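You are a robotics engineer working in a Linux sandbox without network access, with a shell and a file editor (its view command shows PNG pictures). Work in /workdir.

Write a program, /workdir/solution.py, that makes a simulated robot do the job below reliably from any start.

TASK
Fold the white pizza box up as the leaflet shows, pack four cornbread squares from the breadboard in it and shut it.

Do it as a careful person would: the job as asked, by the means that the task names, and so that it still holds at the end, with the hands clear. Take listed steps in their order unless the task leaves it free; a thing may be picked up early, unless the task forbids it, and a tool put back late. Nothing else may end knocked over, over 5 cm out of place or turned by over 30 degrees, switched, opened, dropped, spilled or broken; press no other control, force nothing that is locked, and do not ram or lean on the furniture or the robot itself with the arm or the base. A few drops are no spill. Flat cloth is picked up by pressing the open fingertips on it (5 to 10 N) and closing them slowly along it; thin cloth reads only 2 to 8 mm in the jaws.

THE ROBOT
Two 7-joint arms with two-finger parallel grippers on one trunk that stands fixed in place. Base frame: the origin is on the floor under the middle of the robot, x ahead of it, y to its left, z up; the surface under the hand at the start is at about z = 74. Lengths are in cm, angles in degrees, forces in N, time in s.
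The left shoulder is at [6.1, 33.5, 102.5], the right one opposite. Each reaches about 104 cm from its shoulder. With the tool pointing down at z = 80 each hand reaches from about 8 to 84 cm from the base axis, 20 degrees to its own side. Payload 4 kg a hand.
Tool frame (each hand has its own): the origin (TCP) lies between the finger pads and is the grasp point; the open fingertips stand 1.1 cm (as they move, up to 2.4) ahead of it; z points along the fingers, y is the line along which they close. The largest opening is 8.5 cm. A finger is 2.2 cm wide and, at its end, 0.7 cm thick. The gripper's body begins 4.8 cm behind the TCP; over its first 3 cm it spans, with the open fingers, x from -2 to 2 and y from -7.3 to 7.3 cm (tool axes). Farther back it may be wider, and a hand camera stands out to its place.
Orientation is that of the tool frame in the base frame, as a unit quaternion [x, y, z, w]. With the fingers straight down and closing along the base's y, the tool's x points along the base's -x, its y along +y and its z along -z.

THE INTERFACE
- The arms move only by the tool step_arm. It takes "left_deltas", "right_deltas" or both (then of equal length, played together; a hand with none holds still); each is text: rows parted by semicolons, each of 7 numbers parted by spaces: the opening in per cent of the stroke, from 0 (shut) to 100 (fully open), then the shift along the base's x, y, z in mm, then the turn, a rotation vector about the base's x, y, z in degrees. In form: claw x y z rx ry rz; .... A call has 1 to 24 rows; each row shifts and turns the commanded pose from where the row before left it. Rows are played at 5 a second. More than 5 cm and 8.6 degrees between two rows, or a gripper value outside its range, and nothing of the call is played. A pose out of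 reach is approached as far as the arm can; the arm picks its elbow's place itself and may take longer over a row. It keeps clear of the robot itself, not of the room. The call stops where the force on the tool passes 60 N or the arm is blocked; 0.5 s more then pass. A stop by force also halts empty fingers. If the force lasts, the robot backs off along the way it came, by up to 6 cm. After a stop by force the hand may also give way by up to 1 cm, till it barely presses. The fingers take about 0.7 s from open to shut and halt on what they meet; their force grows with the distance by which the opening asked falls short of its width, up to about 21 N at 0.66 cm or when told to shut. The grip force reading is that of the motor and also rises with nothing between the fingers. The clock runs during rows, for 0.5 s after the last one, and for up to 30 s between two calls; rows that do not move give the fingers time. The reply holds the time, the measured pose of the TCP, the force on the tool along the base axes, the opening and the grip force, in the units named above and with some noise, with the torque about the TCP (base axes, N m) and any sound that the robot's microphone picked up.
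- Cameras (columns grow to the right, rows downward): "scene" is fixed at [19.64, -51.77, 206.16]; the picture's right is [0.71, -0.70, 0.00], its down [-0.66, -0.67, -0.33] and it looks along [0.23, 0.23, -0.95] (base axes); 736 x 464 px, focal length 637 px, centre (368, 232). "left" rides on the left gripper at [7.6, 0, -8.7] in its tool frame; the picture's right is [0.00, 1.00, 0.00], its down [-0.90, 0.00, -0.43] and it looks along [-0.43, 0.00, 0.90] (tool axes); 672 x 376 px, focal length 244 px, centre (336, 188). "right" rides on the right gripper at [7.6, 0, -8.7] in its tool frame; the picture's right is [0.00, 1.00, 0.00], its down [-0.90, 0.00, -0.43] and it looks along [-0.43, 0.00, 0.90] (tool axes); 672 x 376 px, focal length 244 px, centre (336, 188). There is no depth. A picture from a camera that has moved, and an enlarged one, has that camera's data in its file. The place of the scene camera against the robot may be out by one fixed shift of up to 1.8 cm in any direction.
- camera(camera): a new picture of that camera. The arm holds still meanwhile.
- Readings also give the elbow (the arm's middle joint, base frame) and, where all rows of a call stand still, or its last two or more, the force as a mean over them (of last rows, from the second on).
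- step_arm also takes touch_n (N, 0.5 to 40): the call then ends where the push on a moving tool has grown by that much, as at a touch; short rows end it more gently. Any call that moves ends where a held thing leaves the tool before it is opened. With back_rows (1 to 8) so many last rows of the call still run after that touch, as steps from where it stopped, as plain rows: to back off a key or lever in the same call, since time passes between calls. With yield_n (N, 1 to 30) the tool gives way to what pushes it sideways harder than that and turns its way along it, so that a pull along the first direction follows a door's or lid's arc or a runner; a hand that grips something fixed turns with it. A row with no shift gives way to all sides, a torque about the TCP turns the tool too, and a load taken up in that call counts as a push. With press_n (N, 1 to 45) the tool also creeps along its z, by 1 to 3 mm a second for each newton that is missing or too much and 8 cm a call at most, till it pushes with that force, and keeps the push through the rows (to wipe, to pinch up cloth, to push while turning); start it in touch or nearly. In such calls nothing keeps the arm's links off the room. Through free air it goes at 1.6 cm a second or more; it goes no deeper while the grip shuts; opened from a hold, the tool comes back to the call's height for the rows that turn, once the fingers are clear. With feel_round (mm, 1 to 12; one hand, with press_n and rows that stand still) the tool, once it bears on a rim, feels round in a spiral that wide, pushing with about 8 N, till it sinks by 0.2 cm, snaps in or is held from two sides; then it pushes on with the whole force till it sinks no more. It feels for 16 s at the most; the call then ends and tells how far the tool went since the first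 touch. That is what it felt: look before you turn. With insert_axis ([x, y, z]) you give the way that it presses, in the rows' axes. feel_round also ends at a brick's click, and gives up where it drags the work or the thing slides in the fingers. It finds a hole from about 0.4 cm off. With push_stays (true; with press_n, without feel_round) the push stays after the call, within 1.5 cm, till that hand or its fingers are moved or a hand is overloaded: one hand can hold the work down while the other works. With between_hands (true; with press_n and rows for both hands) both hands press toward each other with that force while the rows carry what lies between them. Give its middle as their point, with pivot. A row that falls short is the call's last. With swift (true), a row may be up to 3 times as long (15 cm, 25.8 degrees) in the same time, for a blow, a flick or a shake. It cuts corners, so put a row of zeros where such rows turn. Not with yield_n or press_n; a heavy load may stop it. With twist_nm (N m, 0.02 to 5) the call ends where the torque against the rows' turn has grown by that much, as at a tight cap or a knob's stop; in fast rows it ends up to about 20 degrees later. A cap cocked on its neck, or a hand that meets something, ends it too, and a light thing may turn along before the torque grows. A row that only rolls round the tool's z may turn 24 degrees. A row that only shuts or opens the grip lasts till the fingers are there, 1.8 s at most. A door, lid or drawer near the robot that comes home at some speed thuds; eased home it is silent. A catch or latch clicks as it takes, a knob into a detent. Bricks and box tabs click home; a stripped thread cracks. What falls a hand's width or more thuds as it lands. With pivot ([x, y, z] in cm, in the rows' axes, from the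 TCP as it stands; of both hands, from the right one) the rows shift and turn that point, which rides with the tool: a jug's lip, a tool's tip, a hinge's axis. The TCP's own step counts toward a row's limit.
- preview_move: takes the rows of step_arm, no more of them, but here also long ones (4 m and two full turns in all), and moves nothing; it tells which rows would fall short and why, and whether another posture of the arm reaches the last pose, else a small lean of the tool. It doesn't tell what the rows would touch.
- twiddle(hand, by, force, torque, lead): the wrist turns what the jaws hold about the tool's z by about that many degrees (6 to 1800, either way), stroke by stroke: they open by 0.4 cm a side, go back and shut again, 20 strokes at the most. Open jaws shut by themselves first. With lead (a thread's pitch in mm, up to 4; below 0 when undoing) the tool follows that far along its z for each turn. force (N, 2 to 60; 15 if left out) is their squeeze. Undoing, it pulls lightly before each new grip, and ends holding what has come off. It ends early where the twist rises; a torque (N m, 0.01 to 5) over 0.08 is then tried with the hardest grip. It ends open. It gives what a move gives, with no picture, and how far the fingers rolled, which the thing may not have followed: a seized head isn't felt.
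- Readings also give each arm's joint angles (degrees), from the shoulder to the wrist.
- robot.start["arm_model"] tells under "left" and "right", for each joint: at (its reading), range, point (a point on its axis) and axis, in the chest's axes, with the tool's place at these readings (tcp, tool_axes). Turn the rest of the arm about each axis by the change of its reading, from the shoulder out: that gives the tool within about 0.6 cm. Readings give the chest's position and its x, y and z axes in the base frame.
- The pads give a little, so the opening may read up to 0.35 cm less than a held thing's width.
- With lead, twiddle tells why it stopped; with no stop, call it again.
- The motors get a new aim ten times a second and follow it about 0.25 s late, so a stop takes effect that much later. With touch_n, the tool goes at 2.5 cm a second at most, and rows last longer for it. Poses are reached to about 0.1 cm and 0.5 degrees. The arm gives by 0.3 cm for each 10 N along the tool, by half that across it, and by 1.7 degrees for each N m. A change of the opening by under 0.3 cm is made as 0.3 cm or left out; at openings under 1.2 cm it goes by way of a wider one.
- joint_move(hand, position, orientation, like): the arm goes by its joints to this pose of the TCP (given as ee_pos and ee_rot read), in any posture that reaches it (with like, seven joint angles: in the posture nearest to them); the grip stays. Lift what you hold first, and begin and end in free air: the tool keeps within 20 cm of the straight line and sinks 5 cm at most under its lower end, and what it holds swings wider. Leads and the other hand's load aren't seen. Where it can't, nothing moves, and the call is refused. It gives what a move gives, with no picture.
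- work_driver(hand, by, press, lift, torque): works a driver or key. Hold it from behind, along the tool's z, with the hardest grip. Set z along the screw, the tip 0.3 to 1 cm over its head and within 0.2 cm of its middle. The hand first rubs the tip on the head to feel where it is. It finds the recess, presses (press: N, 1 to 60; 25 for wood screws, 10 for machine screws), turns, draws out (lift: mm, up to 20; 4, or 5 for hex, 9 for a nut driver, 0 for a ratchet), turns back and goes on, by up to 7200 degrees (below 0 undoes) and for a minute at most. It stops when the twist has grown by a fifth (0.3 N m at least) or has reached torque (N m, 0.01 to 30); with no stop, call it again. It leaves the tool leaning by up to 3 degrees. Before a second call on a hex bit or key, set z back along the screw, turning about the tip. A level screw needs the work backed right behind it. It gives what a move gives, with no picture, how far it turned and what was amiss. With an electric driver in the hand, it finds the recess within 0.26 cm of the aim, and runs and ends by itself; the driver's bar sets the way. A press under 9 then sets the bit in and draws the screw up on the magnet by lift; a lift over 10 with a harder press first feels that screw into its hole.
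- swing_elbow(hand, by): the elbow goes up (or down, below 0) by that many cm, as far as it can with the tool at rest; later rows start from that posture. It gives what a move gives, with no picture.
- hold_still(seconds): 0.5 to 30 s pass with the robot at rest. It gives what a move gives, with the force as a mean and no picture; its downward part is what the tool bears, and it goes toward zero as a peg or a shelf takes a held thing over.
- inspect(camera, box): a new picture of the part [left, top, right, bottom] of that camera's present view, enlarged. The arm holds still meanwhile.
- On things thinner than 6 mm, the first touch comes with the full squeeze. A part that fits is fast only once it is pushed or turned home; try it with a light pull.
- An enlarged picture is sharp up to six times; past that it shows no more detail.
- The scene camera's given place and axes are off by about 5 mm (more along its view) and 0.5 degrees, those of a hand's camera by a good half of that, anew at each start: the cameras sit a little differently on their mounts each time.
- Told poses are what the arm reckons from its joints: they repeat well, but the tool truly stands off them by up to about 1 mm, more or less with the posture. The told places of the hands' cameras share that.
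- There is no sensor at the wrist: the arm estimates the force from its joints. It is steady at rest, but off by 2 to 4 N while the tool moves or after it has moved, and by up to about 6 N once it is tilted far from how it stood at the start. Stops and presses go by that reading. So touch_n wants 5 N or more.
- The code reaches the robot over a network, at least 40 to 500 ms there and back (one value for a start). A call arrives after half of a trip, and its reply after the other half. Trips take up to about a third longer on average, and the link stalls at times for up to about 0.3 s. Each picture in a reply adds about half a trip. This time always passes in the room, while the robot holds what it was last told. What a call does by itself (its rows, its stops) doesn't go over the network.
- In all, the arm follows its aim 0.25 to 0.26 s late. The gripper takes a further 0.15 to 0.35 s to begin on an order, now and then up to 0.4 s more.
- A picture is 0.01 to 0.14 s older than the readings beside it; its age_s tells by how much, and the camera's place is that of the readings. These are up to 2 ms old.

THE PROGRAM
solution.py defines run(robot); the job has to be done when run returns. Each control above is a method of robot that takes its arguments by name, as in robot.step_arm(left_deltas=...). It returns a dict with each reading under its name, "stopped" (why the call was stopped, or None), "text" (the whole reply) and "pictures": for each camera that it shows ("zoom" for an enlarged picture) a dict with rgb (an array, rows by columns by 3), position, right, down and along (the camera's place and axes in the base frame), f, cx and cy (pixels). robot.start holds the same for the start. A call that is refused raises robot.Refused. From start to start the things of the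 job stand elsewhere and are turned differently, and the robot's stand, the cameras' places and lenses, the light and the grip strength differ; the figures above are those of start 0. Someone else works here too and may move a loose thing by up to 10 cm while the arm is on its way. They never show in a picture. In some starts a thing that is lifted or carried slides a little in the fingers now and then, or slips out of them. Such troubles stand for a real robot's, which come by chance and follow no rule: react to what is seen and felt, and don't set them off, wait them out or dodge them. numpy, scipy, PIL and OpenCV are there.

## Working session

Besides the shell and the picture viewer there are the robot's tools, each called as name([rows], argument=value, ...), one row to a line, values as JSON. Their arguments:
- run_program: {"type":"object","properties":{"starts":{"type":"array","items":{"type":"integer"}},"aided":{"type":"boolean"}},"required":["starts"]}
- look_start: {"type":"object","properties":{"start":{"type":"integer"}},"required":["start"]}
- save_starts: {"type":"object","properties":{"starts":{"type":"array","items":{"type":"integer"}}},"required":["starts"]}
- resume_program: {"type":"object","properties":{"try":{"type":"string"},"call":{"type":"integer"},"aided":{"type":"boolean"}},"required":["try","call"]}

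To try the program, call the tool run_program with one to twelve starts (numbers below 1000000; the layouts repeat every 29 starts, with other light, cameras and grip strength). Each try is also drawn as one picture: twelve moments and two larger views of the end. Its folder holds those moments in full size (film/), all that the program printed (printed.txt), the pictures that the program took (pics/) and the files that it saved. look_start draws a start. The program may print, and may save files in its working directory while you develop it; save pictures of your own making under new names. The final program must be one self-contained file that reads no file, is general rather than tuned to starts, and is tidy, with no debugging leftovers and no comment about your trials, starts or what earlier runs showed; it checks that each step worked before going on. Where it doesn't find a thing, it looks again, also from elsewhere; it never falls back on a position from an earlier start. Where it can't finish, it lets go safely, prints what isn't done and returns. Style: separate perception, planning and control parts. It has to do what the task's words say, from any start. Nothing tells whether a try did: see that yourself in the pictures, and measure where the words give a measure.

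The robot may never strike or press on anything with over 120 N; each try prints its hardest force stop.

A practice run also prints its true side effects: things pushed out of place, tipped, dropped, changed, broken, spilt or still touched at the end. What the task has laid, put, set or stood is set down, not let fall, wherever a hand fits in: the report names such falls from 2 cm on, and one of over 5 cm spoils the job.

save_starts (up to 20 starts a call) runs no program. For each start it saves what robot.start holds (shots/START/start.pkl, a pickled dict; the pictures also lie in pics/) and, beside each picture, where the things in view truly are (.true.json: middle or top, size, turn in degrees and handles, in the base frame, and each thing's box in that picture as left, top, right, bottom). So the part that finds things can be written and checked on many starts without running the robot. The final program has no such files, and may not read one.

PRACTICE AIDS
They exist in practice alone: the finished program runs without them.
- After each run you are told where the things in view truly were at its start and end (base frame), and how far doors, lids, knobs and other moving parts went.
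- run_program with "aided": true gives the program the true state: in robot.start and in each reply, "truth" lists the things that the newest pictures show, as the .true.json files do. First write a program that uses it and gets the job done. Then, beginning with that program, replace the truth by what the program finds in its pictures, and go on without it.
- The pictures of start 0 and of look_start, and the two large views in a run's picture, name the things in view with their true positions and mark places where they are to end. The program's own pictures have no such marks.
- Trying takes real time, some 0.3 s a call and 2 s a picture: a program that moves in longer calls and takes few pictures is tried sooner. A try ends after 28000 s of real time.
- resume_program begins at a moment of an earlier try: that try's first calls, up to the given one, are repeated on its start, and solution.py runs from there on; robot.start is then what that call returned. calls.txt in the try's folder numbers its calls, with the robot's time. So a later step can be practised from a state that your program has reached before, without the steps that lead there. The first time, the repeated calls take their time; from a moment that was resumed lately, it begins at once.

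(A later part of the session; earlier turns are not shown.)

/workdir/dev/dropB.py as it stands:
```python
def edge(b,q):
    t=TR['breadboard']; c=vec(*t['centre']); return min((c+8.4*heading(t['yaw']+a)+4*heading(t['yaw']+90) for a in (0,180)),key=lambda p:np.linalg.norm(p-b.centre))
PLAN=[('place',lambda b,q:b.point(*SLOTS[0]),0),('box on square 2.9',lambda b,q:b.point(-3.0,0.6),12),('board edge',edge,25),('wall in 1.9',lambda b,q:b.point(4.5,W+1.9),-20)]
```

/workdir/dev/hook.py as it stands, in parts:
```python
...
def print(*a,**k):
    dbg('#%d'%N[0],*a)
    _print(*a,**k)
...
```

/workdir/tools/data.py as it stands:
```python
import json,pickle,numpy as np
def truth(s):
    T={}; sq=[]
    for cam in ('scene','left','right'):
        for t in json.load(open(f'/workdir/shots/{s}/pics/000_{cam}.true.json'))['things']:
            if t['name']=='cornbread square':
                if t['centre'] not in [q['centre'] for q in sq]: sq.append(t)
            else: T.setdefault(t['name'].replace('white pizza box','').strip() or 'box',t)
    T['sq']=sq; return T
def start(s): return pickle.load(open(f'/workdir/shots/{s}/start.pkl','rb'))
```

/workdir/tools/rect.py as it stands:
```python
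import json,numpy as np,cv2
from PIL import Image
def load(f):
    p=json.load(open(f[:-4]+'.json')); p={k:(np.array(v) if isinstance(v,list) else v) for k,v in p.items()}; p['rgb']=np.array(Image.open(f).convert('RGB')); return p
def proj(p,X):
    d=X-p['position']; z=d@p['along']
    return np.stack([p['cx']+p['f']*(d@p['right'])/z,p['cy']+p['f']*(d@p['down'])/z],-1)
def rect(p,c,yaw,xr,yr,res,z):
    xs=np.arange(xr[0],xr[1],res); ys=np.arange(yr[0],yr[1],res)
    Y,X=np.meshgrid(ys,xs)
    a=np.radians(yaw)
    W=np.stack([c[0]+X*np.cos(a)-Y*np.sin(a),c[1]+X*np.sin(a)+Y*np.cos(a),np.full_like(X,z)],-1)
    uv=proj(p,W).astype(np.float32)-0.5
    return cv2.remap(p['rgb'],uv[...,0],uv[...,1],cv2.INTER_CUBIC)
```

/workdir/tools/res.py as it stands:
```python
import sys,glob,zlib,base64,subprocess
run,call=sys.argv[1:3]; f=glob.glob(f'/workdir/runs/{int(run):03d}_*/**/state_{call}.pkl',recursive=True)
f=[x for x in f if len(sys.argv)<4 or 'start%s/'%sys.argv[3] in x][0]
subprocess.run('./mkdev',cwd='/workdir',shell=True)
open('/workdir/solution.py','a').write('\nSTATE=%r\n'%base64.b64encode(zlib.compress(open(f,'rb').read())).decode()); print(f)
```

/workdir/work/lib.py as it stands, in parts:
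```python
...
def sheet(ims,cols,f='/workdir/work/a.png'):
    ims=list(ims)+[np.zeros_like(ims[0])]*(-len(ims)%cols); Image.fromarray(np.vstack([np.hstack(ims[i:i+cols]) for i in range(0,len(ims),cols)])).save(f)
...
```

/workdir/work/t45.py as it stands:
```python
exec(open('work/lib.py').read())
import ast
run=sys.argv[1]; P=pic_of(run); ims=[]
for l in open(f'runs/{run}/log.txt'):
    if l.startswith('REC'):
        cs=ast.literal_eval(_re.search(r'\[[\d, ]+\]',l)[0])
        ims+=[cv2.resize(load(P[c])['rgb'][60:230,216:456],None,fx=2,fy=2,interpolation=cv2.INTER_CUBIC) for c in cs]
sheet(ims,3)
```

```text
truly, at the end (base frame, cm): white pizza box middle [47.5, -15.5, 74.1], turned -176.0 degrees; cornbread square middle [51.0, -18.2, 75.8], turned -176.0 degrees; white pizza box inside top [47.5, -15.7, 74.3], turned -176.0 degrees; cornbread square middle [44.3, -18.8, 75.8], turned -176.0 degrees; cornbread square middle [50.6, -11.9, 75.8], turned -176.0 degrees; cornbread square middle [43.9, -12.4, 75.8], turned -175.0 degrees; napkin middle [60.7, 27.2, 75.8], its own corners [[64.8, 29.4, 74.1], [70.3, 23.4, 74.1], [62.2, 18.4, 74.1], [49.6, 36.0, 74.1]], 29% lying open; white pizza box right back ear middle [42.2, -24.8, 76.6], turned to 89.4 degrees (shut 90.0, open 0.0); white pizza box back wall middle [48.2, -24.7, 76.6], turned to 87.5 degrees (shut 90.0, open 0.0); white pizza box wall top middle [46.8, -6.7, 79.1], turned to 90.0 degrees (shut 90.0, open 0.0); white pizza box front wall middle [46.8, -6.3, 76.6], turned to 89.4 degrees (shut 90.0, open 0.0); white pizza box inner wall middle [46.8, -7.0, 76.6], turned to 89.2 degrees (shut 90.0, open 0.0); white pizza box left back ear middle [54.1, -23.9, 76.6], turned to 89.4 degrees (shut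 90.0, open 0.0); white pizza box right lid wing middle [39.4, -16.5, 77.0], turned to 93.2 degrees (shut 90.0, open 0.0); white pizza box lid middle [47.5, -16.2, 78.9], turned to 93.2 degrees (shut 90.0, open 0.0); white pizza box right side middle [38.8, -16.1, 76.6], turned to 89.3 degrees (shut 90.0, open 0.0)
truly, parts that move: white pizza box right side turns from 90 (shut) to 0 (open) degrees: -0 at the start, -0 to 144 on the way, 89.3 at the end; white pizza box right front ear turns from 90 (shut) to 0 (open) degrees: -0 at the start, -21.7 to 141.5 on the way, 89.6 at the end; white pizza box front wall turns from 90 (shut) to 0 (open) degrees: -0 at the start, -0 to 90.6 on the way, 89.4 at the end; white pizza box right back ear turns from 90 (shut) to 0 (open) degrees: -0 at the start, -21.6 to 142.5 on the way, 89.4 at the end; white pizza box back wall turns from 90 (shut) to 0 (open) degrees: -0.1 at the start, -1.6 to 90.5 on the way, 87.5 at the end; white pizza box wall top turns from 90 (shut) to 0 (open) degrees: -0 at the start, -0 to 91.5 on the way, 90 at the end; white pizza box inner wall turns from 90 (shut) to 0 (open) degrees: 0 at the start, 0 to 122.7 on the way, 89.2 at the end; white pizza box left side turns from 90 (shut) to 0 (open) degrees: -0 at the start, -0 to 141.6 on the way, 89.3 at the end

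start 98: the program ran to its end; ended at 1093 s after 495 calls; force stops 0; side effects: none; picture: runs/067_start98/film.png
truly, at the start (base frame, cm): white pizza box middle [67.9, -14.2, 74.1], turned 155.0 degrees; cornbread square middle [55.5, 6.5, 76.5], turned -73.0 degrees; white pizza box inside top [67.9, -14.4, 74.3], turned 155.0 degrees; cornbread square middle [64.2, 9.6, 76.5], turned -67.0 degrees; cornbread square middle [52.8, 14.0, 76.5], turned -68.0 degrees; cornbread square middle [61.5, 17.1, 76.5], turned -71.0 degrees; white pizza box right back ear middle [52.9, -19.9, 74.1], turned to 0.0 degrees (shut 90.0, open 0.0); white pizza box right side middle [57.9, -9.5, 74.1], turned to 0.0 degrees (shut 90.0, open 0.0); white pizza box right lid wing middle [48.9, -30.7, 74.1], turned to 0.0 degrees (shut 90.0, open 0.0); white pizza box back wall middle [62.9, -24.7, 74.1], turned to -0.0 degrees (shut 90.0, open 0.0); white pizza box lid middle [58.2, -34.8, 74.1], turned to 0.0 degrees (shut 90.0, open 0.0); napkin middle [60.7, 32.2, 75.8], its own corners [[64.8, 34.4, 74.1], [70.3, 28.4, 74.1], [62.2, 23.3, 74.1], [49.6, 41.0, 74.1]], 29% lying open; white pizza box right front ear middle [63.0, 1.1, 74.1], turned to -0.0 degrees (shut 90.0, open 0.0); breadboard middle [58.5, 11.8, 74.5], turned -70.0 degrees; white pizza box left back ear middle [73.0, -29.5, 74.1], turned to 0.0 degrees (shut 90.0, open 0.0); white pizza box front wall middle [72.9, -3.7, 74.1], turned to -0.0 degrees (shut 90.0, open 0.0)
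truly, at the end (base frame, cm): white pizza box middle [43.5, -10.1, 74.1], turned -161.0 degrees; cornbread square middle [47.6, -12.3, 75.8], turned -161.0 degrees; white pizza box inside top [43.5, -10.3, 74.3], turned -161.0 degrees; cornbread square middle [41.3, -14.4, 75.8], turned -161.0 degrees; cornbread square middle [45.5, -6.1, 75.8], turned -161.0 degrees; cornbread square middle [39.1, -8.2, 75.8], turned -161.0 degrees; white pizza box wall top middle [40.5, -1.7, 79.1], turned to 89.8 degrees (shut 90.0, open 0.0); white pizza box front wall middle [40.4, -1.4, 76.6], turned to 89.4 degrees (shut 90.0, open 0.0); white pizza box inner wall middle [40.7, -2.1, 76.6], turned to 89.4 degrees (shut 90.0, open 0.0); breadboard middle [58.5, 11.8, 74.5], turned -70.0 degrees; white pizza box right front ear middle [35.1, -3.6, 76.6], turned to 89.6 degrees (shut 90.0, open 0.0); napkin middle [60.7, 32.2, 75.8], its own corners [[64.8, 34.4, 74.1], [70.3, 28.4, 74.1], [62.2, 23.3, 74.1], [49.6, 41.0, 74.1]], 29% lying open; white pizza box right back ear middle [40.8, -20.4, 76.6], turned to 89.4 degrees (shut 90.0, open 0.0); white pizza box lid middle [43.7, -10.8, 78.9], turned to 93.3 degrees (shut 90.0, open 0.0); green t-shirt middle [62.2, -70.9, 77.0], its own corners (two of the hem, then the upper outer ends) [[63.3, -74.1, 74.9], [64.0, -71.5, 74.1], [70.8, -65.1, 74.1], [52.2, -73.6, 74.2]], the middle of its top edge [60.5, -66.5, 74.2], 21% lying open; white pizza box back wall middle [46.5, -18.8, 76.6], turned to 87.5 degrees (shut 90.0, open 0.0)
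truly, parts that move: white pizza box right back ear turns from 90 (shut) to 0 (open) degrees: 0 at the start, -24.1 to 142.3 on the way, 89.4 at the end; white pizza box right side turns from 90 (shut) to 0 (open) degrees: 0 at the start, 0 to 144.8 on the way, 89.4 at the end; white pizza box right lid wing turns from 90 (shut) to 0 (open) degrees: 0 at the start, 0 to 157.6 on the way, 92.5 at the end; white pizza box back wall turns from 90 (shut) to 0 (open) degrees: -0 at the start, -2 to 90.5 on the way, 87.5 at the end; white pizza box lid turns from 90 (shut) to 0 (open) degrees: 0 at the start, -0.3 to 93.3 on the way, 93.3 at the end; white pizza box right front ear turns from 90 (shut) to 0 (open) degrees: -0 at the start, -24.1 to 142.2 on the way, 89.6 at the end; white pizza box left back ear turns from 90 (shut) to 0 (open) degrees: 0 at the start, -17.1 to 142 on the way, 89.4 at the end; white pizza box front wall turns from 90 (shut) to 0 (open) degrees: -0 at the start, -0 to 90.6 on the way, 89.4 at the end

start 99: the program ran to its end; ended at 1150 s after 482 calls; force stops 0; side effects: none; picture: runs/067_start99/film.png
truly, at the start (base frame, cm): white pizza box middle [66.0, -15.7, 74.2], turned 177.0 degrees; cornbread square middle [71.2, 22.1, 76.5], turned -13.0 degrees; white pizza box inside top [66.0, -15.9, 74.3], turned 177.0 degrees; cornbread square middle [63.5, 24.3, 76.5], turned -17.0 degrees; cornbread square middle [68.7, 13.3, 76.5], turned -19.0 degrees; cornbread square middle [61.0, 15.5, 76.5], turned -14.0 degrees; napkin middle [55.7, 42.2, 75.8], its own corners [[59.8, 44.4, 74.1], [65.3, 38.4, 74.1], [57.2, 33.4, 74.1], [44.6, 51.0, 74.1]], 29% lying open; white pizza box right side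 middle [54.9, -15.1, 74.2], turned to -0.0 degrees (shut 90.0, open 0.0); white pizza box right back ear middle [54.3, -26.7, 74.2], turned to -0.0 degrees (shut 90.0, open 0.0); white pizza box right front ear middle [55.5, -3.4, 74.2], turned to -0.0 degrees (shut 90.0, open 0.0); breadboard middle [66.1, 18.8, 74.5], turned -16.0 degrees; white pizza box back wall middle [65.4, -27.3, 74.2], turned to -0.1 degrees (shut 90.0, open 0.0); white pizza box right lid wing middle [54.7, -38.2, 74.1], turned to 0.0 degrees (shut 90.0, open 0.0); white pizza box front wall middle [66.6, -4.1, 74.2], turned to -0.0 degrees (shut 90.0, open 0.0); white pizza box wall top middle [66.7, -1.3, 74.2], turned to -0.0 degrees (shut 90.0, open 0.0); white pizza box inner wall middle [66.9, 1.4, 74.2], turned to 0.0 degrees (shut 90.0, open 0.0)
truly, at the end (base frame, cm): white pizza box middle [39.2, -4.0, 74.1], turned -151.0 degrees; cornbread square middle [43.7, -5.2, 75.8], turned -151.0 degrees; white pizza box inside top [39.3, -4.1, 74.3], turned -151.0 degrees; cornbread square middle [37.7, -8.5, 75.8], turned -151.0 degrees; cornbread square middle [40.7, 0.6, 75.8], turned -151.0 degrees; cornbread square middle [34.6, -2.9, 75.8], turned 30.0 degrees; white pizza box wall top middle [34.9, 3.7, 79.1], turned to 90.5 degrees (shut 90.0, open 0.0); white pizza box front wall middle [34.7, 4.0, 76.6], turned to 89.4 degrees (shut 90.0, open 0.0); white pizza box inner wall middle [35.1, 3.4, 76.6], turned to 88.7 degrees (shut 90.0, open 0.0); green t-shirt middle [57.2, -60.9, 77.0], its own corners (two of the hem, then the upper outer ends) [[58.3, -64.1, 74.9], [59.0, -61.5, 74.1], [65.7, -55.0, 74.1], [47.2, -63.6, 74.2]], the middle of its top edge [55.5, -56.5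, 74.2], 21% lying open; white pizza box left side middle [46.8, 0.3, 76.6], turned to 89.3 degrees (shut 90.0, open 0.0); white pizza box left lid wing middle [46.5, -0.4, 77.0], turned to 93.8 degrees (shut 90.0, open 0.0); white pizza box lid middle [39.6, -4.6, 78.9], turned to 93.2 degrees (shut 90.0, open 0.0); napkin middle [55.7, 42.2, 75.8], its own corners [[59.8, 44.4, 74.1], [65.3, 38.4, 74.1], [57.2, 33.4, 74.1], [44.6, 51.0, 74.1]], 29% lying open; breadboard middle [66.1, 18.8, 74.5], turned -16.0 degrees; white pizza box right lid wing middle [32.4, -8.3, 77.0], turned to 93.5 degrees (shut 90.0, open 0.0)
truly, parts that move: white pizza box right side turns from 90 (shut) to 0 (open) degrees: -0 at the start, -0 to 146 on the way, 89.3 at the end; white pizza box right back ear turns from 90 (shut) to 0 (open) degrees: -0 at the start, -27.3 to 141.7 on the way, 89.4 at the end; white pizza box right front ear turns from 90 (shut) to 0 (open) degrees: -0 at the start, -27.4 to 141.8 on the way, 89.6 at the end; white pizza box back wall turns from 90 (shut) to 0 (open) degrees: -0.1 at the start, -2.1 to 90.5 on the way, 87.5 at the end; white pizza box right lid wing turns from 90 (shut) to 0 (open) degrees: 0 at the start, 0 to 159 on the way, 93.5 at the end; white pizza box front wall turns from 90 (shut) to 0 (open) degrees: -0 at the start, -0 to 90.7 on the way, 89.4 at the end; white pizza box wall top turns from 90 (shut) to 0 (open) degrees: -0 at the start, -0 to 92 on the way, 90.5 at the end; white pizza box inner wall turns from 90 (shut) to 0 (open) degrees: 0 at the start, 0 to 124 on the way, 88.7 at the end

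start 100: the program ran to its end; ended at 1229 s after 481 calls; force stops 0; side effects: none; picture: runs/067_start100/film.png
truly, at the start (base frame, cm): white pizza box middle [52.2, -25.3, 74.1], turned 166.0 degrees; cornbread square middle [57.9, 11.3, 76.5], turned 178.0 degrees; white pizza box inside top [52.1, -25.5, 74.3], turned 166.0 degrees; cornbread square middle [58.1, 2.1, 76.5], turned -176.0 degrees; cornbread square middle [66.1, 2.3, 76.5], turned -180.0 degrees; cornbread square middle [65.9, 11.5, 76.5], turned -177.0 degrees; white pizza box right side middle [41.4, -22.7, 74.1], turned to 0.0 degrees (shut 90.0, open 0.0); white pizza box front wall middle [55.0, -14.0, 74.1], turned to -0.0 degrees (shut 90.0, open 0.0); white pizza box right front ear middle [44.2, -11.3, 74.1], turned to -0.0 degrees (shut 90.0, open 0.0); white pizza box wall top middle [55.6, -11.3, 74.1], turned to -0.0 degrees (shut 90.0, open 0.0); white pizza box back wall middle [49.4, -36.6, 74.1], turned to -0.0 degrees (shut 90.0, open 0.0); white pizza box left side middle [63.0, -27.9, 74.1], turned to 0.0 degrees (shut 90.0, open 0.0); white pizza box right back ear middle [38.7, -33.9, 74.1], turned to 0.0 degrees (shut 90.0, open 0.0); white pizza box inner wall middle [56.3, -8.6, 74.1], turned to -0.0 degrees (shut 90.0, open 0.0); white pizza box left front ear middle [65.8, -16.5, 74.1], turned to -0.0 degrees (shut 90.0, open 0.0); white pizza box left back ear middle [60.2, -39.2, 74.1], turned to 0.0 degrees (shut 90.0, open 0.0)
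truly, at the end (base frame, cm): white pizza box middle [45.5, -13.4, 74.1], turned -171.0 degrees; cornbread square middle [49.5, -16.0, 75.8], turned -171.0 degrees; white pizza box inside top [45.6, -13.6, 74.3], turned -171.0 degrees; cornbread square middle [42.8, -17.2, 75.8], turned -170.0 degrees; cornbread square middle [48.6, -9.7, 75.8], turned -171.0 degrees; cornbread square middle [41.8, -10.6, 75.8], turned -171.0 degrees; napkin middle [55.7, 27.2, 75.8], its own corners [[59.8, 29.4, 74.1], [65.3, 23.4, 74.1], [57.2, 18.3, 74.1], [44.6, 36.0, 74.1]], 29% lying open; white pizza box wall top middle [44.1, -4.7, 79.1], turned to 89.0 degrees (shut 90.0, open 0.0); white pizza box right back ear middle [41.1, -23.1, 76.6], turned to 89.4 degrees (shut 90.0, open 0.0); white pizza box front wall middle [44.0, -4.4, 76.6], turned to 89.4 degrees (shut 90.0, open 0.0); white pizza box inner wall middle [44.2, -5.1, 76.6], turned to 90.2 degrees (shut 90.0, open 0.0); white pizza box lid flap middle [44.2, -5.5, 76.9], turned to 86.6 degrees (shut 90.0, open 0.0); white pizza box back wall middle [47.0, -22.6, 76.6], turned to 87.5 degrees (shut 90.0, open 0.0); breadboard middle [62.0, 6.8, 74.5], turned -179.0 degrees; green t-shirt middle [57.2, -75.9, 77.0], its own corners (two of the hem, then the upper outer ends) [[58.3, -79.1, 74.9], [59.0, -76.5, 74.1], [65.8, -70.1, 74.1], [47.2, -78.6, 74.2]], the middle of its top edge [55.5, -71.5, 74.2], 21% lying open; white pizza box left back ear middle [52.8, -21.2, 76.6], turned to 89.4 degrees (shut 90.0, open 0.0)
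truly, parts that move: white pizza box right side turns from 90 (shut) to 0 (open) degrees: 0 at the start, 0 to 144.8 on the way, 89.4 at the end; white pizza box front wall turns from 90 (shut) to 0 (open) degrees: -0 at the start, -0 to 90.6 on the way, 89.4 at the end; white pizza box right front ear turns from 90 (shut) to 0 (open) degrees: -0 at the start, -24.1 to 141.7 on the way, 89.6 at the end; white pizza box wall top turns from 90 (shut) to 0 (open) degrees: -0 at the start, -0 to 90.6 on the way, 89 at the end; white pizza box back wall turns from 90 (shut) to 0 (open) degrees: -0 at the start, -0.9 to 90.5 on the way, 87.5 at the end; white pizza box left side turns from 90 (shut) to 0 (open) degrees: 0 at the start, 0 to 142.4 on the way, 89.3 at the end; white pizza box right back ear turns from 90 (shut) to 0 (open) degrees: 0 at the start, -24.1 to 142.2 on the way, 89.4 at the end; white pizza box inner wall turns from 90 (shut) to 0 (open) degrees: -0 at the start, -0 to 122.6 on the way, 90.2 at the end

start 101: the program ran to its end; ended at 1293 s after 478 calls; force stops 0; side effects: none; picture: runs/067_start101/film.png
truly, at the start (base frame, cm): white pizza box middle [64.4, -17.7, 74.2], turned 113.0 degrees; cornbread square middle [61.9, 20.2, 76.5], turned 164.0 degrees; white pizza box inside top [64.2, -17.8, 74.3], turned 113.0 degrees; cornbread square middle [59.9, 11.2, 76.5], turned 170.0 degrees; cornbread square middle [67.7, 9.5, 76.5], turned 166.0 degrees; cornbread square middle [69.7, 18.5, 76.5], turned 169.0 degrees; white pizza box lid middle [43.5, -26.7, 74.1], turned to 0.1 degrees (shut 90.0, open 0.0); white pizza box back wall middle [53.7, -22.3, 74.2], turned to -0.1 degrees (shut 90.0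, open 0.0); white pizza box left lid wing middle [47.2, -36.1, 74.1], turned to 0.0 degrees (shut 90.0, open 0.0); white pizza box right lid wing middle [39.2, -17.6, 74.1], turned to 0.0 degrees (shut 90.0, open 0.0); white pizza box left back ear middle [58.2, -32.5, 74.2], turned to -0.0 degrees (shut 90.0, open 0.0); white pizza box right back ear middle [49.4, -12.1, 74.2], turned to -0.0 degrees (shut 90.0, open 0.0); white pizza box lid flap middle [33.8, -30.9, 74.2], turned to 0.0 degrees (shut 90.0, open 0.0); breadboard middle [64.8, 14.8, 74.5], turned 167.0 degrees; white pizza box left side middle [68.8, -27.9, 74.2], turned to -0.0 degrees (shut 90.0, open 0.0); white pizza box right side middle [60.0, -7.5, 74.2], turned to -0.0 degrees (shut 90.0, open 0.0)
truly, at the end (base frame, cm): white pizza box middle [47.2, -18.4, 74.1], turned -179.0 degrees; cornbread square middle [50.5, -21.5, 75.8], turned -179.0 degrees; white pizza box inside top [47.2, -18.6, 74.3], turned -179.0 degrees; cornbread square middle [43.6, -21.5, 75.8], turned -179.0 degrees; cornbread square middle [50.5, -15.1, 75.8], turned -179.0 degrees; cornbread square middle [43.7, -15.4, 75.8], turned 0.0 degrees; white pizza box right back ear middle [41.4, -27.3, 76.6], turned to 89.5 degrees (shut 90.0, open 0.0); white pizza box back wall middle [47.3, -27.6, 76.6], turned to 87.5 degrees (shut 90.0, open 0.0); white pizza box left back ear middle [53.3, -27.2, 76.6], turned to 89.5 degrees (shut 90.0, open 0.0); breadboard middle [64.8, 14.8, 74.5], turned 167.0 degrees; white pizza box lid middle [47.2, -19.1, 78.9], turned to 93.4 degrees (shut 90.0, open 0.0); white pizza box right lid wing middle [39.1, -18.9, 77.0], turned to 92.6 degrees (shut 90.0, open 0.0); green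 t-shirt middle [67.2, -60.9, 77.0], its own corners (two of the hem, then the upper outer ends) [[68.3, -64.1, 74.9], [69.0, -61.5, 74.1], [75.8, -55.1, 74.1], [57.2, -63.6, 74.2]], the middle of its top edge [65.5, -56.5, 74.2], 21% lying open; white pizza box wall top middle [47.1, -9.5, 79.1], turned to 89.3 degrees (shut 90.0, open 0.0); white pizza box right side middle [38.5, -18.5, 76.6], turned to 89.4 degrees (shut 90.0, open 0.0); white pizza box front wall middle [47.1, -9.2, 76.6], turned to 89.4 degrees (shut 90.0, open 0.0)
truly, parts that move: white pizza box lid turns from 90 (shut) to 0 (open) degrees: 0.1 at the start, -0.2 to 93.4 on the way, 93.4 at the end; white pizza box back wall turns from 90 (shut) to 0 (open) degrees: -0.1 at the start, -1.3 to 90.5 on the way, 87.5 at the end; white pizza box left lid wing turns from 90 (shut) to 0 (open) degrees: 0 at the start, 0 to 159.2 on the way, 93.6 at the end; white pizza box right lid wing turns from 90 (shut) to 0 (open) degrees: 0 at the start, 0 to 157.2 on the way, 92.6 at the end; white pizza box left back ear turns from 90 (shut) to 0 (open) degrees: -0 at the start, -17.5 to 141.5 on the way, 89.5 at the end; white pizza box right back ear turns from 90 (shut) to 0 (open) degrees: -0 at the start, -24.8 to 142.3 on the way, 89.5 at the end; white pizza box lid flap turns from 90 (shut) to 0 (open) degrees: 0 at the start, 0 to 106.9 on the way, 86.3 at the end; white pizza box left side turns from 90 (shut) to 0 (open) degrees: -0 at the start, -0 to 142.4 on the way, 89.4 at the end

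start 102: the program ran to its end; ended at 1332 s after 493 calls; force stops 0; side effects: none; picture: runs/067_start102/film.png
truly, at the start (base frame, cm): white pizza box middle [60.5, -30.0, 74.2], turned 147.0 degrees; cornbread square middle [62.3, 11.8, 76.5], turned -81.0 degrees; white pizza box inside top [60.4, -30.1, 74.3], turned 147.0 degrees; cornbread square middle [54.6, 2.4, 76.5], turned -83.0 degrees; cornbread square middle [63.6, 3.9, 76.5], turned -77.0 degrees; cornbread square middle [53.2, 10.2, 76.5], turned -78.0 degrees; white pizza box right back ear middle [44.9, -33.7, 74.2], turned to -0.0 degrees (shut 90.0, open 0.0); white pizza box right side middle [51.2, -24.0, 74.2], turned to -0.0 degrees (shut 90.0, open 0.0); breadboard middle [58.4, 7.1, 74.5], turned -80.0 degrees; white pizza box back wall middle [54.3, -39.7, 74.2], turned to -0.1 degrees (shut 90.0, open 0.0); white pizza box right lid wing middle [39.6, -43.9, 74.1], turned to 0.0 degrees (shut 90.0, open 0.0); white pizza box right front ear middle [57.5, -14.1, 74.2], turned to -0.0 degrees (shut 90.0, open 0.0); napkin middle [55.7, 27.2, 75.8], its own corners [[59.8, 29.4, 74.1], [65.3, 23.4, 74.1], [57.2, 18.4, 74.1], [44.6, 36.0, 74.1]], 29% lying open; white pizza box lid middle [48.3, -49.1, 74.1], turned to 0.1 degrees (shut 90.0, open 0.0); white pizza box front wall middle [66.8, -20.2, 74.2], turned to -0.0 degrees (shut 90.0, open 0.0); white pizza box wall top middle [68.3, -17.8, 74.2], turned to -0.0 degrees (shut 90.0, open 0.0)
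truly, at the end (base frame, cm): white pizza box middle [49.4, -13.5, 74.1], turned -175.0 degrees; cornbread square middle [53.0, -16.8, 75.8], turned -175.0 degrees; white pizza box inside top [49.4, -13.7, 74.3], turned -175.0 degrees; cornbread square middle [46.2, -17.2, 75.8], turned -175.0 degrees; cornbread square middle [52.4, -10.1, 75.8], turned -175.0 degrees; cornbread square middle [45.7, -10.8, 75.8], turned -175.0 degrees; napkin middle [55.7, 27.2, 75.8], its own corners [[59.8, 29.4, 74.1], [65.3, 23.4, 74.1], [57.2, 18.4, 74.1], [44.6, 36.0, 74.1]], 29% lying open; white pizza box wall top middle [48.6, -4.7, 79.1], turned to 90.1 degrees (shut 90.0, open 0.0); breadboard middle [58.4, 7.1, 74.5], turned -80.0 degrees; white pizza box right back ear middle [44.2, -22.9, 76.6], turned to 89.4 degrees (shut 90.0, open 0.0); white pizza box front wall middle [48.5, -4.4, 76.6], turned to 89.4 degrees (shut 90.0, open 0.0); white pizza box inner wall middle [48.6, -5.1, 76.6], turned to 89.1 degrees (shut 90.0, open 0.0); white pizza box lid flap middle [48.6, -5.5, 76.8], turned to 86.4 degrees (shut 90.0, open 0.0); white pizza box back wall middle [50.2, -22.8, 76.6], turned to 87.5 degrees (shut 90.0, open 0.0); green t-shirt middle [57.2, -75.9, 77.0], its own corners (two of the hem, then the upper outer ends) [[58.3, -79.1, 74.9], [59.0, -76.5, 74.1], [65.8, -70.1, 74.1], [47.2, -78.6, 74.2]], the middle of its top edge [55.5, -71.5, 74.2], 21% lying open; white pizza box left back ear middle [56.0, -21.8, 76.6], turned to 89.4 degrees (shut 90.0, open 0.0)
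truly, parts that move: white pizza box right back ear turns from 90 (shut) to 0 (open) degrees: -0 at the start, -22.9 to 142.2 on the way, 89.4 at the end; white pizza box right side turns from 90 (shut) to 0 (open) degrees: -0 at the start, -0 to 144.4 on the way, 89.5 at the end; white pizza box back wall turns from 90 (shut) to 0 (open) degrees: -0.1 at the start, -0.2 to 90.5 on the way, 87.5 at the end; white pizza box right lid wing turns from 90 (shut) to 0 (open) degrees: 0 at the start, 0 to 157.1 on the way, 92.5 at the end; white pizza box right front ear turns from 90 (shut) to 0 (open) degrees: -0 at the start, -22.9 to 141.6 on the way, 89.6 at the end; white pizza box lid turns from 90 (shut) to 0 (open) degrees: 0.1 at the start, -0.3 to 93.3 on the way, 93.3 at the end; white pizza box front wall turns from 90 (shut) to 0 (open) degrees: -0 at the start, -0.1 to 90.6 on the way, 89.4 at the end; white pizza box wall top turns from 90 (shut) to 0 (open) degrees: -0 at the start, -0 to 91.6 on the way, 90.1 at the end

start 103: the program ran to its end; ended at 1185 s after 491 calls; force stops 0; side effects: none; picture: runs/067_start103/film.png
truly, at the start (base frame, cm): white pizza box middle [51.3, -27.5, 74.1], turned -163.0 degrees; cornbread square middle [54.2, 14.8, 76.5], turned 143.0 degrees; white pizza box inside top [51.3, -27.7, 74.3], turned -163.0 degrees; cornbread square middle [49.0, 7.2, 76.5], turned 149.0 degrees; cornbread square middle [60.8, 10.3, 76.5], turned 148.0 degrees; cornbread square middle [55.6, 2.7, 76.5], turned 145.0 degrees; breadboard middle [54.9, 8.7, 74.5], turned 146.0 degrees; napkin middle [55.7, 32.2, 75.8], its own corners [[59.8, 34.4, 74.1], [65.3, 28.4, 74.1], [57.2, 23.4, 74.1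], [44.6, 41.0, 74.1]], 29% lying open; white pizza box right side middle [40.6, -30.8, 74.1], turned to 0.0 degrees (shut 90.0, open 0.0); white pizza box front wall middle [47.8, -16.4, 74.2], turned to 0.0 degrees (shut 90.0, open 0.0); white pizza box right front ear middle [37.2, -19.6, 74.1], turned to -0.0 degrees (shut 90.0, open 0.0); white pizza box back wall middle [54.7, -38.6, 74.2], turned to 0.3 degrees (shut 90.0, open 0.0); white pizza box wall top middle [47.0, -13.7, 74.2], turned to 0.0 degrees (shut 90.0, open 0.0); white pizza box right back ear middle [44.1, -41.8, 74.2], turned to 0.0 degrees (shut 90.0, open 0.0); white pizza box left side middle [61.9, -24.2, 74.1], turned to 0.0 degrees (shut 90.0, open 0.0); white pizza box inner wall middle [46.2, -11.1, 74.2], turned to 0.0 degrees (shut 90.0, open 0.0)
truly, at the end (base frame, cm): white pizza box middle [40.6, -11.0, 74.1], turned -160.0 degrees; cornbread square middle [44.9, -13.0, 75.8], turned 19.0 degrees; white pizza box inside top [40.7, -11.1, 74.3], turned -160.0 degrees; cornbread square middle [38.5, -15.3, 75.8], turned 19.0 degrees; cornbread square middle [42.7, -6.9, 75.8], turned 19.0 degrees; cornbread square middle [36.3, -9.1, 75.8], turned -161.0 degrees; napkin middle [55.7, 32.2, 75.8], its own corners [[59.8, 34.4, 74.1], [65.3, 28.4, 74.1], [57.2, 23.4, 74.1], [44.6, 41.0, 74.1]], 29% lying open; white pizza box wall top middle [37.6, -2.6, 79.1], turned to 89.1 degrees (shut 90.0, open 0.0); breadboard middle [54.9, 8.7, 74.5], turned 146.0 degrees; white pizza box front wall middle [37.5, -2.3, 76.6], turned to 89.4 degrees (shut 90.0, open 0.0); white pizza box inner wall middle [37.8, -3.0, 76.6], turned to 90.1 degrees (shut 90.0, open 0.0); green t-shirt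 middle [54.5, -70.3, 76.9], its own corners (two of the hem, then the upper outer ends) [[58.3, -74.0, 74.8], [59.0, -71.5, 74.1], [54.5, -60.5, 74.1], [47.1, -73.9, 74.1]], the middle of its top edge [51.8, -66.2, 74.2], 23% lying open; white pizza box right front ear middle [32.2, -4.5, 76.6], turned to 89.6 degrees (shut 90.0, open 0.0); white pizza box right back ear middle [38.0, -21.3, 76.6], turned to 89.4 degrees (shut 90.0, open 0.0); white pizza box back wall middle [43.7, -19.7, 76.6], turned to 87.5 degrees (shut 90.0, open 0.0); white pizza box left side middle [48.8, -8.0, 76.6], turned to 89.4 degrees (shut 90.0, open 0.0)
truly, parts that move: white pizza box right side turns from 90 (shut) to 0 (open) degrees: 0 at the start, 0 to 145.9 on the way, 89.4 at the end; white pizza box front wall turns from 90 (shut) to 0 (open) degrees: 0 at the start, -0.1 to 90.6 on the way, 89.4 at the end; white pizza box right front ear turns from 90 (shut) to 0 (open) degrees: -0 at the start, -27.2 to 141.6 on the way, 89.6 at the end; white pizza box back wall turns from 90 (shut) to 0 (open) degrees: 0.3 at the start, -1.2 to 90.5 on the way, 87.5 at the end; white pizza box wall top turns from 90 (shut) to 0 (open) degrees: 0 at the start, 0 to 90.6 on the way, 89.1 at the end; white pizza box right back ear turns from 90 (shut) to 0 (open) degrees: 0 at the start, -27.2 to 142.4 on the way, 89.4 at the end; white pizza box left side turns from 90 (shut) to 0 (open) degrees: 0 at the start, 0 to 143.1 on the way, 89.4 at the end; white pizza box inner wall turns from 90 (shut) to 0 (open) degrees: 0 at the start, 0 to 123.1 on the way, 90.1 at the end
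```

```bash
cd /workdir && cp solution.py work/final_067.py && for s in $(seq 92 103); do echo "== $s: $(cat runs/067_start$s/printed.txt | tr '\n' ' ')"; done; ls runs/067_start92/film | head -20; python3 - <<'E'
from PIL import Image
import glob
ims=[]
for s in range(92,104):
    f=sorted(glob.glob(f'/workdir/runs/067_start{s}/film/*.png'))
    ims.append(f)
print(ims[0], Image.open(ims[0][-1]).size)
E
```

```text
== 92: 
== 93: 
== 94: 
== 95: 
== 96: 
== 97: 
== 98: 
== 99: 
== 100: 
== 101: 
== 102: 
== 103: 
00_0s.png
01_53s.png
02_117s.png
03_194s.png
04_273s.png
05_398s.png
06_567s.png
07_642s.png
08_743s.png
09_810s.png
10_977s.png
11_1086s.png
['/workdir/runs/067_start92/film/00_0s.png', '/workdir/runs/067_start92/film/01_53s.png', '/workdir/runs/067_start92/film/02_117s.png', '/workdir/runs/067_start92/film/03_194s.png', '/workdir/runs/067_start92/film/04_273s.png', '/workdir/runs/067_start92/film/05_398s.png', '/workdir/runs/067_start92/film/06_567s.png', '/workdir/runs/067_start92/film/07_642s.png', '/workdir/runs/067_start92/film/08_743s.png', '/workdir/runs/067_start92/film/09_810s.png', '/workdir/runs/067_start92/film/10_977s.png', '/workdir/runs/067_start92/film/11_1086s.png'] (640, 400)
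```

```bash
cd /workdir && python3 - <<'E'
exec(open('work/lib.py').read())
ims=[]
for s in range(92,104):
    f=sorted(glob.glob(f'/workdir/runs/067_start{s}/film/*.png'))[-1]
    ims.append(cv2.resize(np.array(Image.open(f).convert('RGB')),None,fx=0.6,fy=0.6,interpolation=cv2.INTER_AREA))
sheet(ims,4,'/workdir/work/b.png')
E
python3 work/t45.py 066_start87
```

```text
(no output)
```

View /workdir/work/b.png

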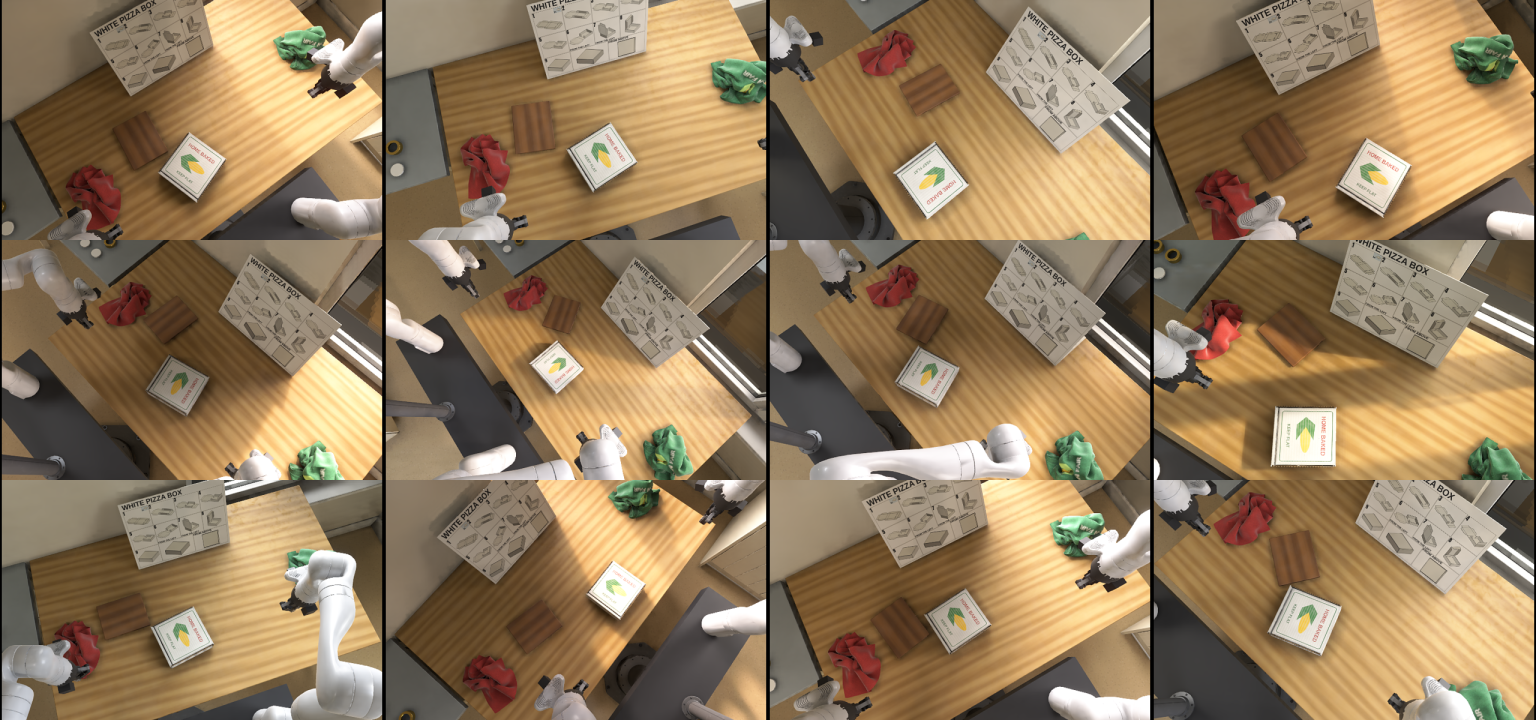

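View /workdir/work/a.png

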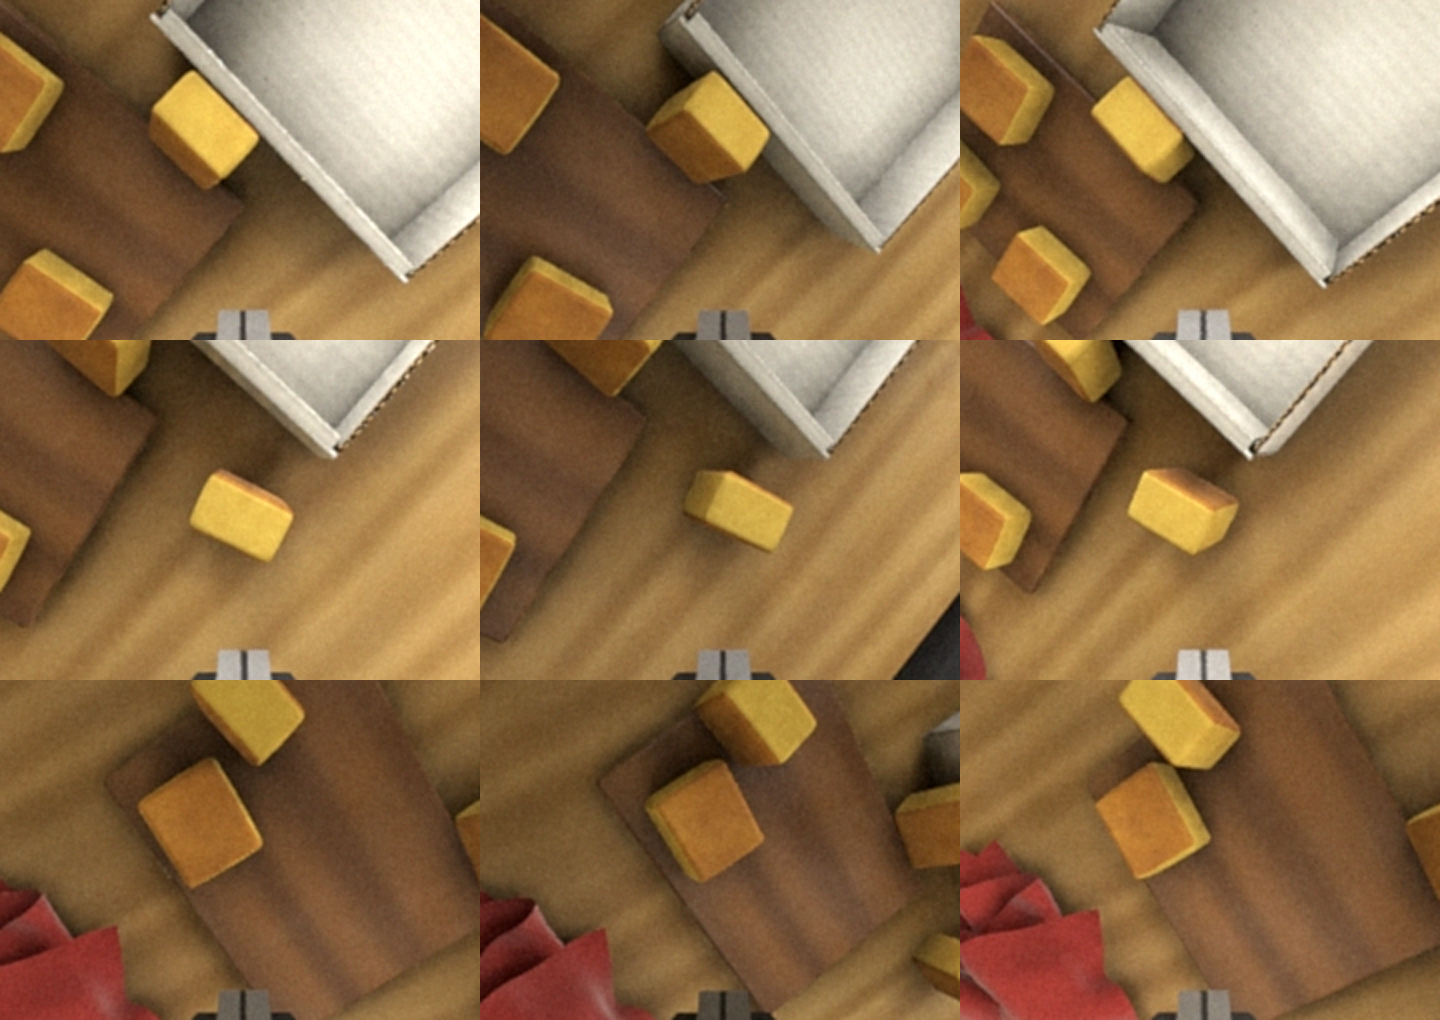

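```bash
cd /workdir && python3 tools/res.py 62 350 84 && cat dev/drop.py dev/dropB.py >> solution.py
```

```text
/workdir/runs/062_start84/state_350.pkl
```

resume_program(try="062_start84", call=350, aided=true)

```text
start 84: the program ran to its end; ended at 950 s after 55 calls; force stops 0; side effects: cornbread square was let fall 5 cm into its place; picture: runs/068_start84/film.png
truly, at the start (base frame, cm): white pizza box middle [61.4, -17.1, 74.2], turned 119.0 degrees; cornbread square middle [69.7, 7.0, 76.5], turned -9.0 degrees; white pizza box inside top [61.3, -17.2, 74.3], turned 119.0 degrees; cornbread square middle [61.7, 7.8, 76.5], turned -4.0 degrees; cornbread square middle [62.6, 17.0, 76.5], turned -7.0 degrees; cornbread square middle [70.6, 16.2, 76.5], turned -3.0 degrees; white pizza box back wall middle [51.3, -22.7, 74.2], turned to -0.1 degrees (shut 90.0, open 0.0); white pizza box right back ear middle [46.0, -13.0, 74.2], turned to -0.0 degrees (shut 90.0, open 0.0); white pizza box lid middle [41.5, -28.1, 74.1], turned to 0.1 degrees (shut 90.0, open 0.0); white pizza box right side middle [56.1, -7.4, 74.2], turned to -0.0 degrees (shut 90.0, open 0.0); white pizza box left back ear middle [56.7, -32.4, 74.2], turned to -0.0 degrees (shut 90.0, open 0.0); white pizza box right lid wing middle [36.4, -19.3, 74.1], turned to 0.0 degrees (shut 90.0, open 0.0); white pizza box left side middle [66.8, -26.8, 74.2], turned to -0.0 degrees (shut 90.0, open 0.0); white pizza box left lid wing middle [46.1, -37.1, 74.1], turned to 0.0 degrees (shut 90.0, open 0.0); white pizza box front wall middle [71.6, -11.5, 74.2], turned to -0.0 degrees (shut 90.0, open 0.0); white pizza box lid flap middle [32.2, -33.2, 74.2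], turned to 0.0 degrees (shut 90.0, open 0.0)
truly, at the end (base frame, cm): white pizza box middle [47.6, -19.6, 74.1], turned 179.0 degrees; cornbread square middle [50.9, -22.8, 75.8], turned -1.0 degrees; white pizza box inside top [47.6, -19.8, 74.3], turned 179.0 degrees; cornbread square middle [50.1, -17.2, 76.9], turned 4.0 degrees; cornbread square middle [62.8, 16.7, 76.5], turned -6.0 degrees; cornbread square middle [70.6, 16.2, 76.5], turned -3.0 degrees; white pizza box lid flap middle [47.1, -46.1, 90.1], turned to 50.3 degrees (shut 90.0, open 0.0); white pizza box right lid wing middle [39.2, -38.3, 84.4], turned to 94.4 degrees (shut 90.0, open 0.0); white pizza box lid middle [47.2, -39.3, 82.7], turned to -0.3 degrees (shut 90.0, open 0.0); white pizza box left lid wing middle [55.3, -38.5, 84.4], turned to 94.0 degrees (shut 90.0, open 0.0); white pizza box right back ear middle [41.5, -28.6, 76.6], turned to 84.8 degrees (shut 90.0, open 0.0); white pizza box back wall middle [47.4, -30.7, 75.7], turned to 39.1 degrees (shut 90.0, open 0.0); white pizza box left back ear middle [53.4, -28.8, 76.6], turned to 84.8 degrees (shut 90.0, open 0.0); napkin middle [65.7, 32.2, 75.8], its own corners [[69.8, 34.4, 74.1], [75.3, 28.4, 74.1], [67.2, 23.3, 74.1], [54.6, 41.0, 74.1]], 29% lying open; white pizza box right side middle [38.9, -19.5, 76.6], turned to 89.0 degrees (shut 90.0, open 0.0); breadboard middle [66.2, 12.0, 74.5], turned -6.0 degrees
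truly, parts that move: white pizza box back wall turns from 90 (shut) to 0 (open) degrees: -0.1 at the start, -0.5 to 90.5 on the way, 39.1 at the end; white pizza box right back ear turns from 90 (shut) to 0 (open) degrees: -0 at the start, -25.8 to 142 on the way, 84.8 at the end; white pizza box lid turns from 90 (shut) to 0 (open) degrees: 0.1 at the start, -0.3 to 0.7 on the way, -0.3 at the end; white pizza box right side turns from 90 (shut) to 0 (open) degrees: -0 at the start, -0 to 145.5 on the way, 89 at the end; white pizza box left back ear turns from 90 (shut) to 0 (open) degrees: -0 at the start, -16.9 to 142.7 on the way, 84.8 at the end; white pizza box right lid wing turns from 90 (shut) to 0 (open) degrees: 0 at the start, 0 to 160 on the way, 94.4 at the end; white pizza box left side turns from 90 (shut) to 0 (open) degrees: -0 at the start, -0 to 142.2 on the way, 88.9 at the end; white pizza box left lid wing turns from 90 (shut) to 0 (open) degrees: 0 at the start, 0 to 159.2 on the way, 94 at the end
Stopped because the square slipped out. Not done: x.
END t=950 calls=55 real=1139
```

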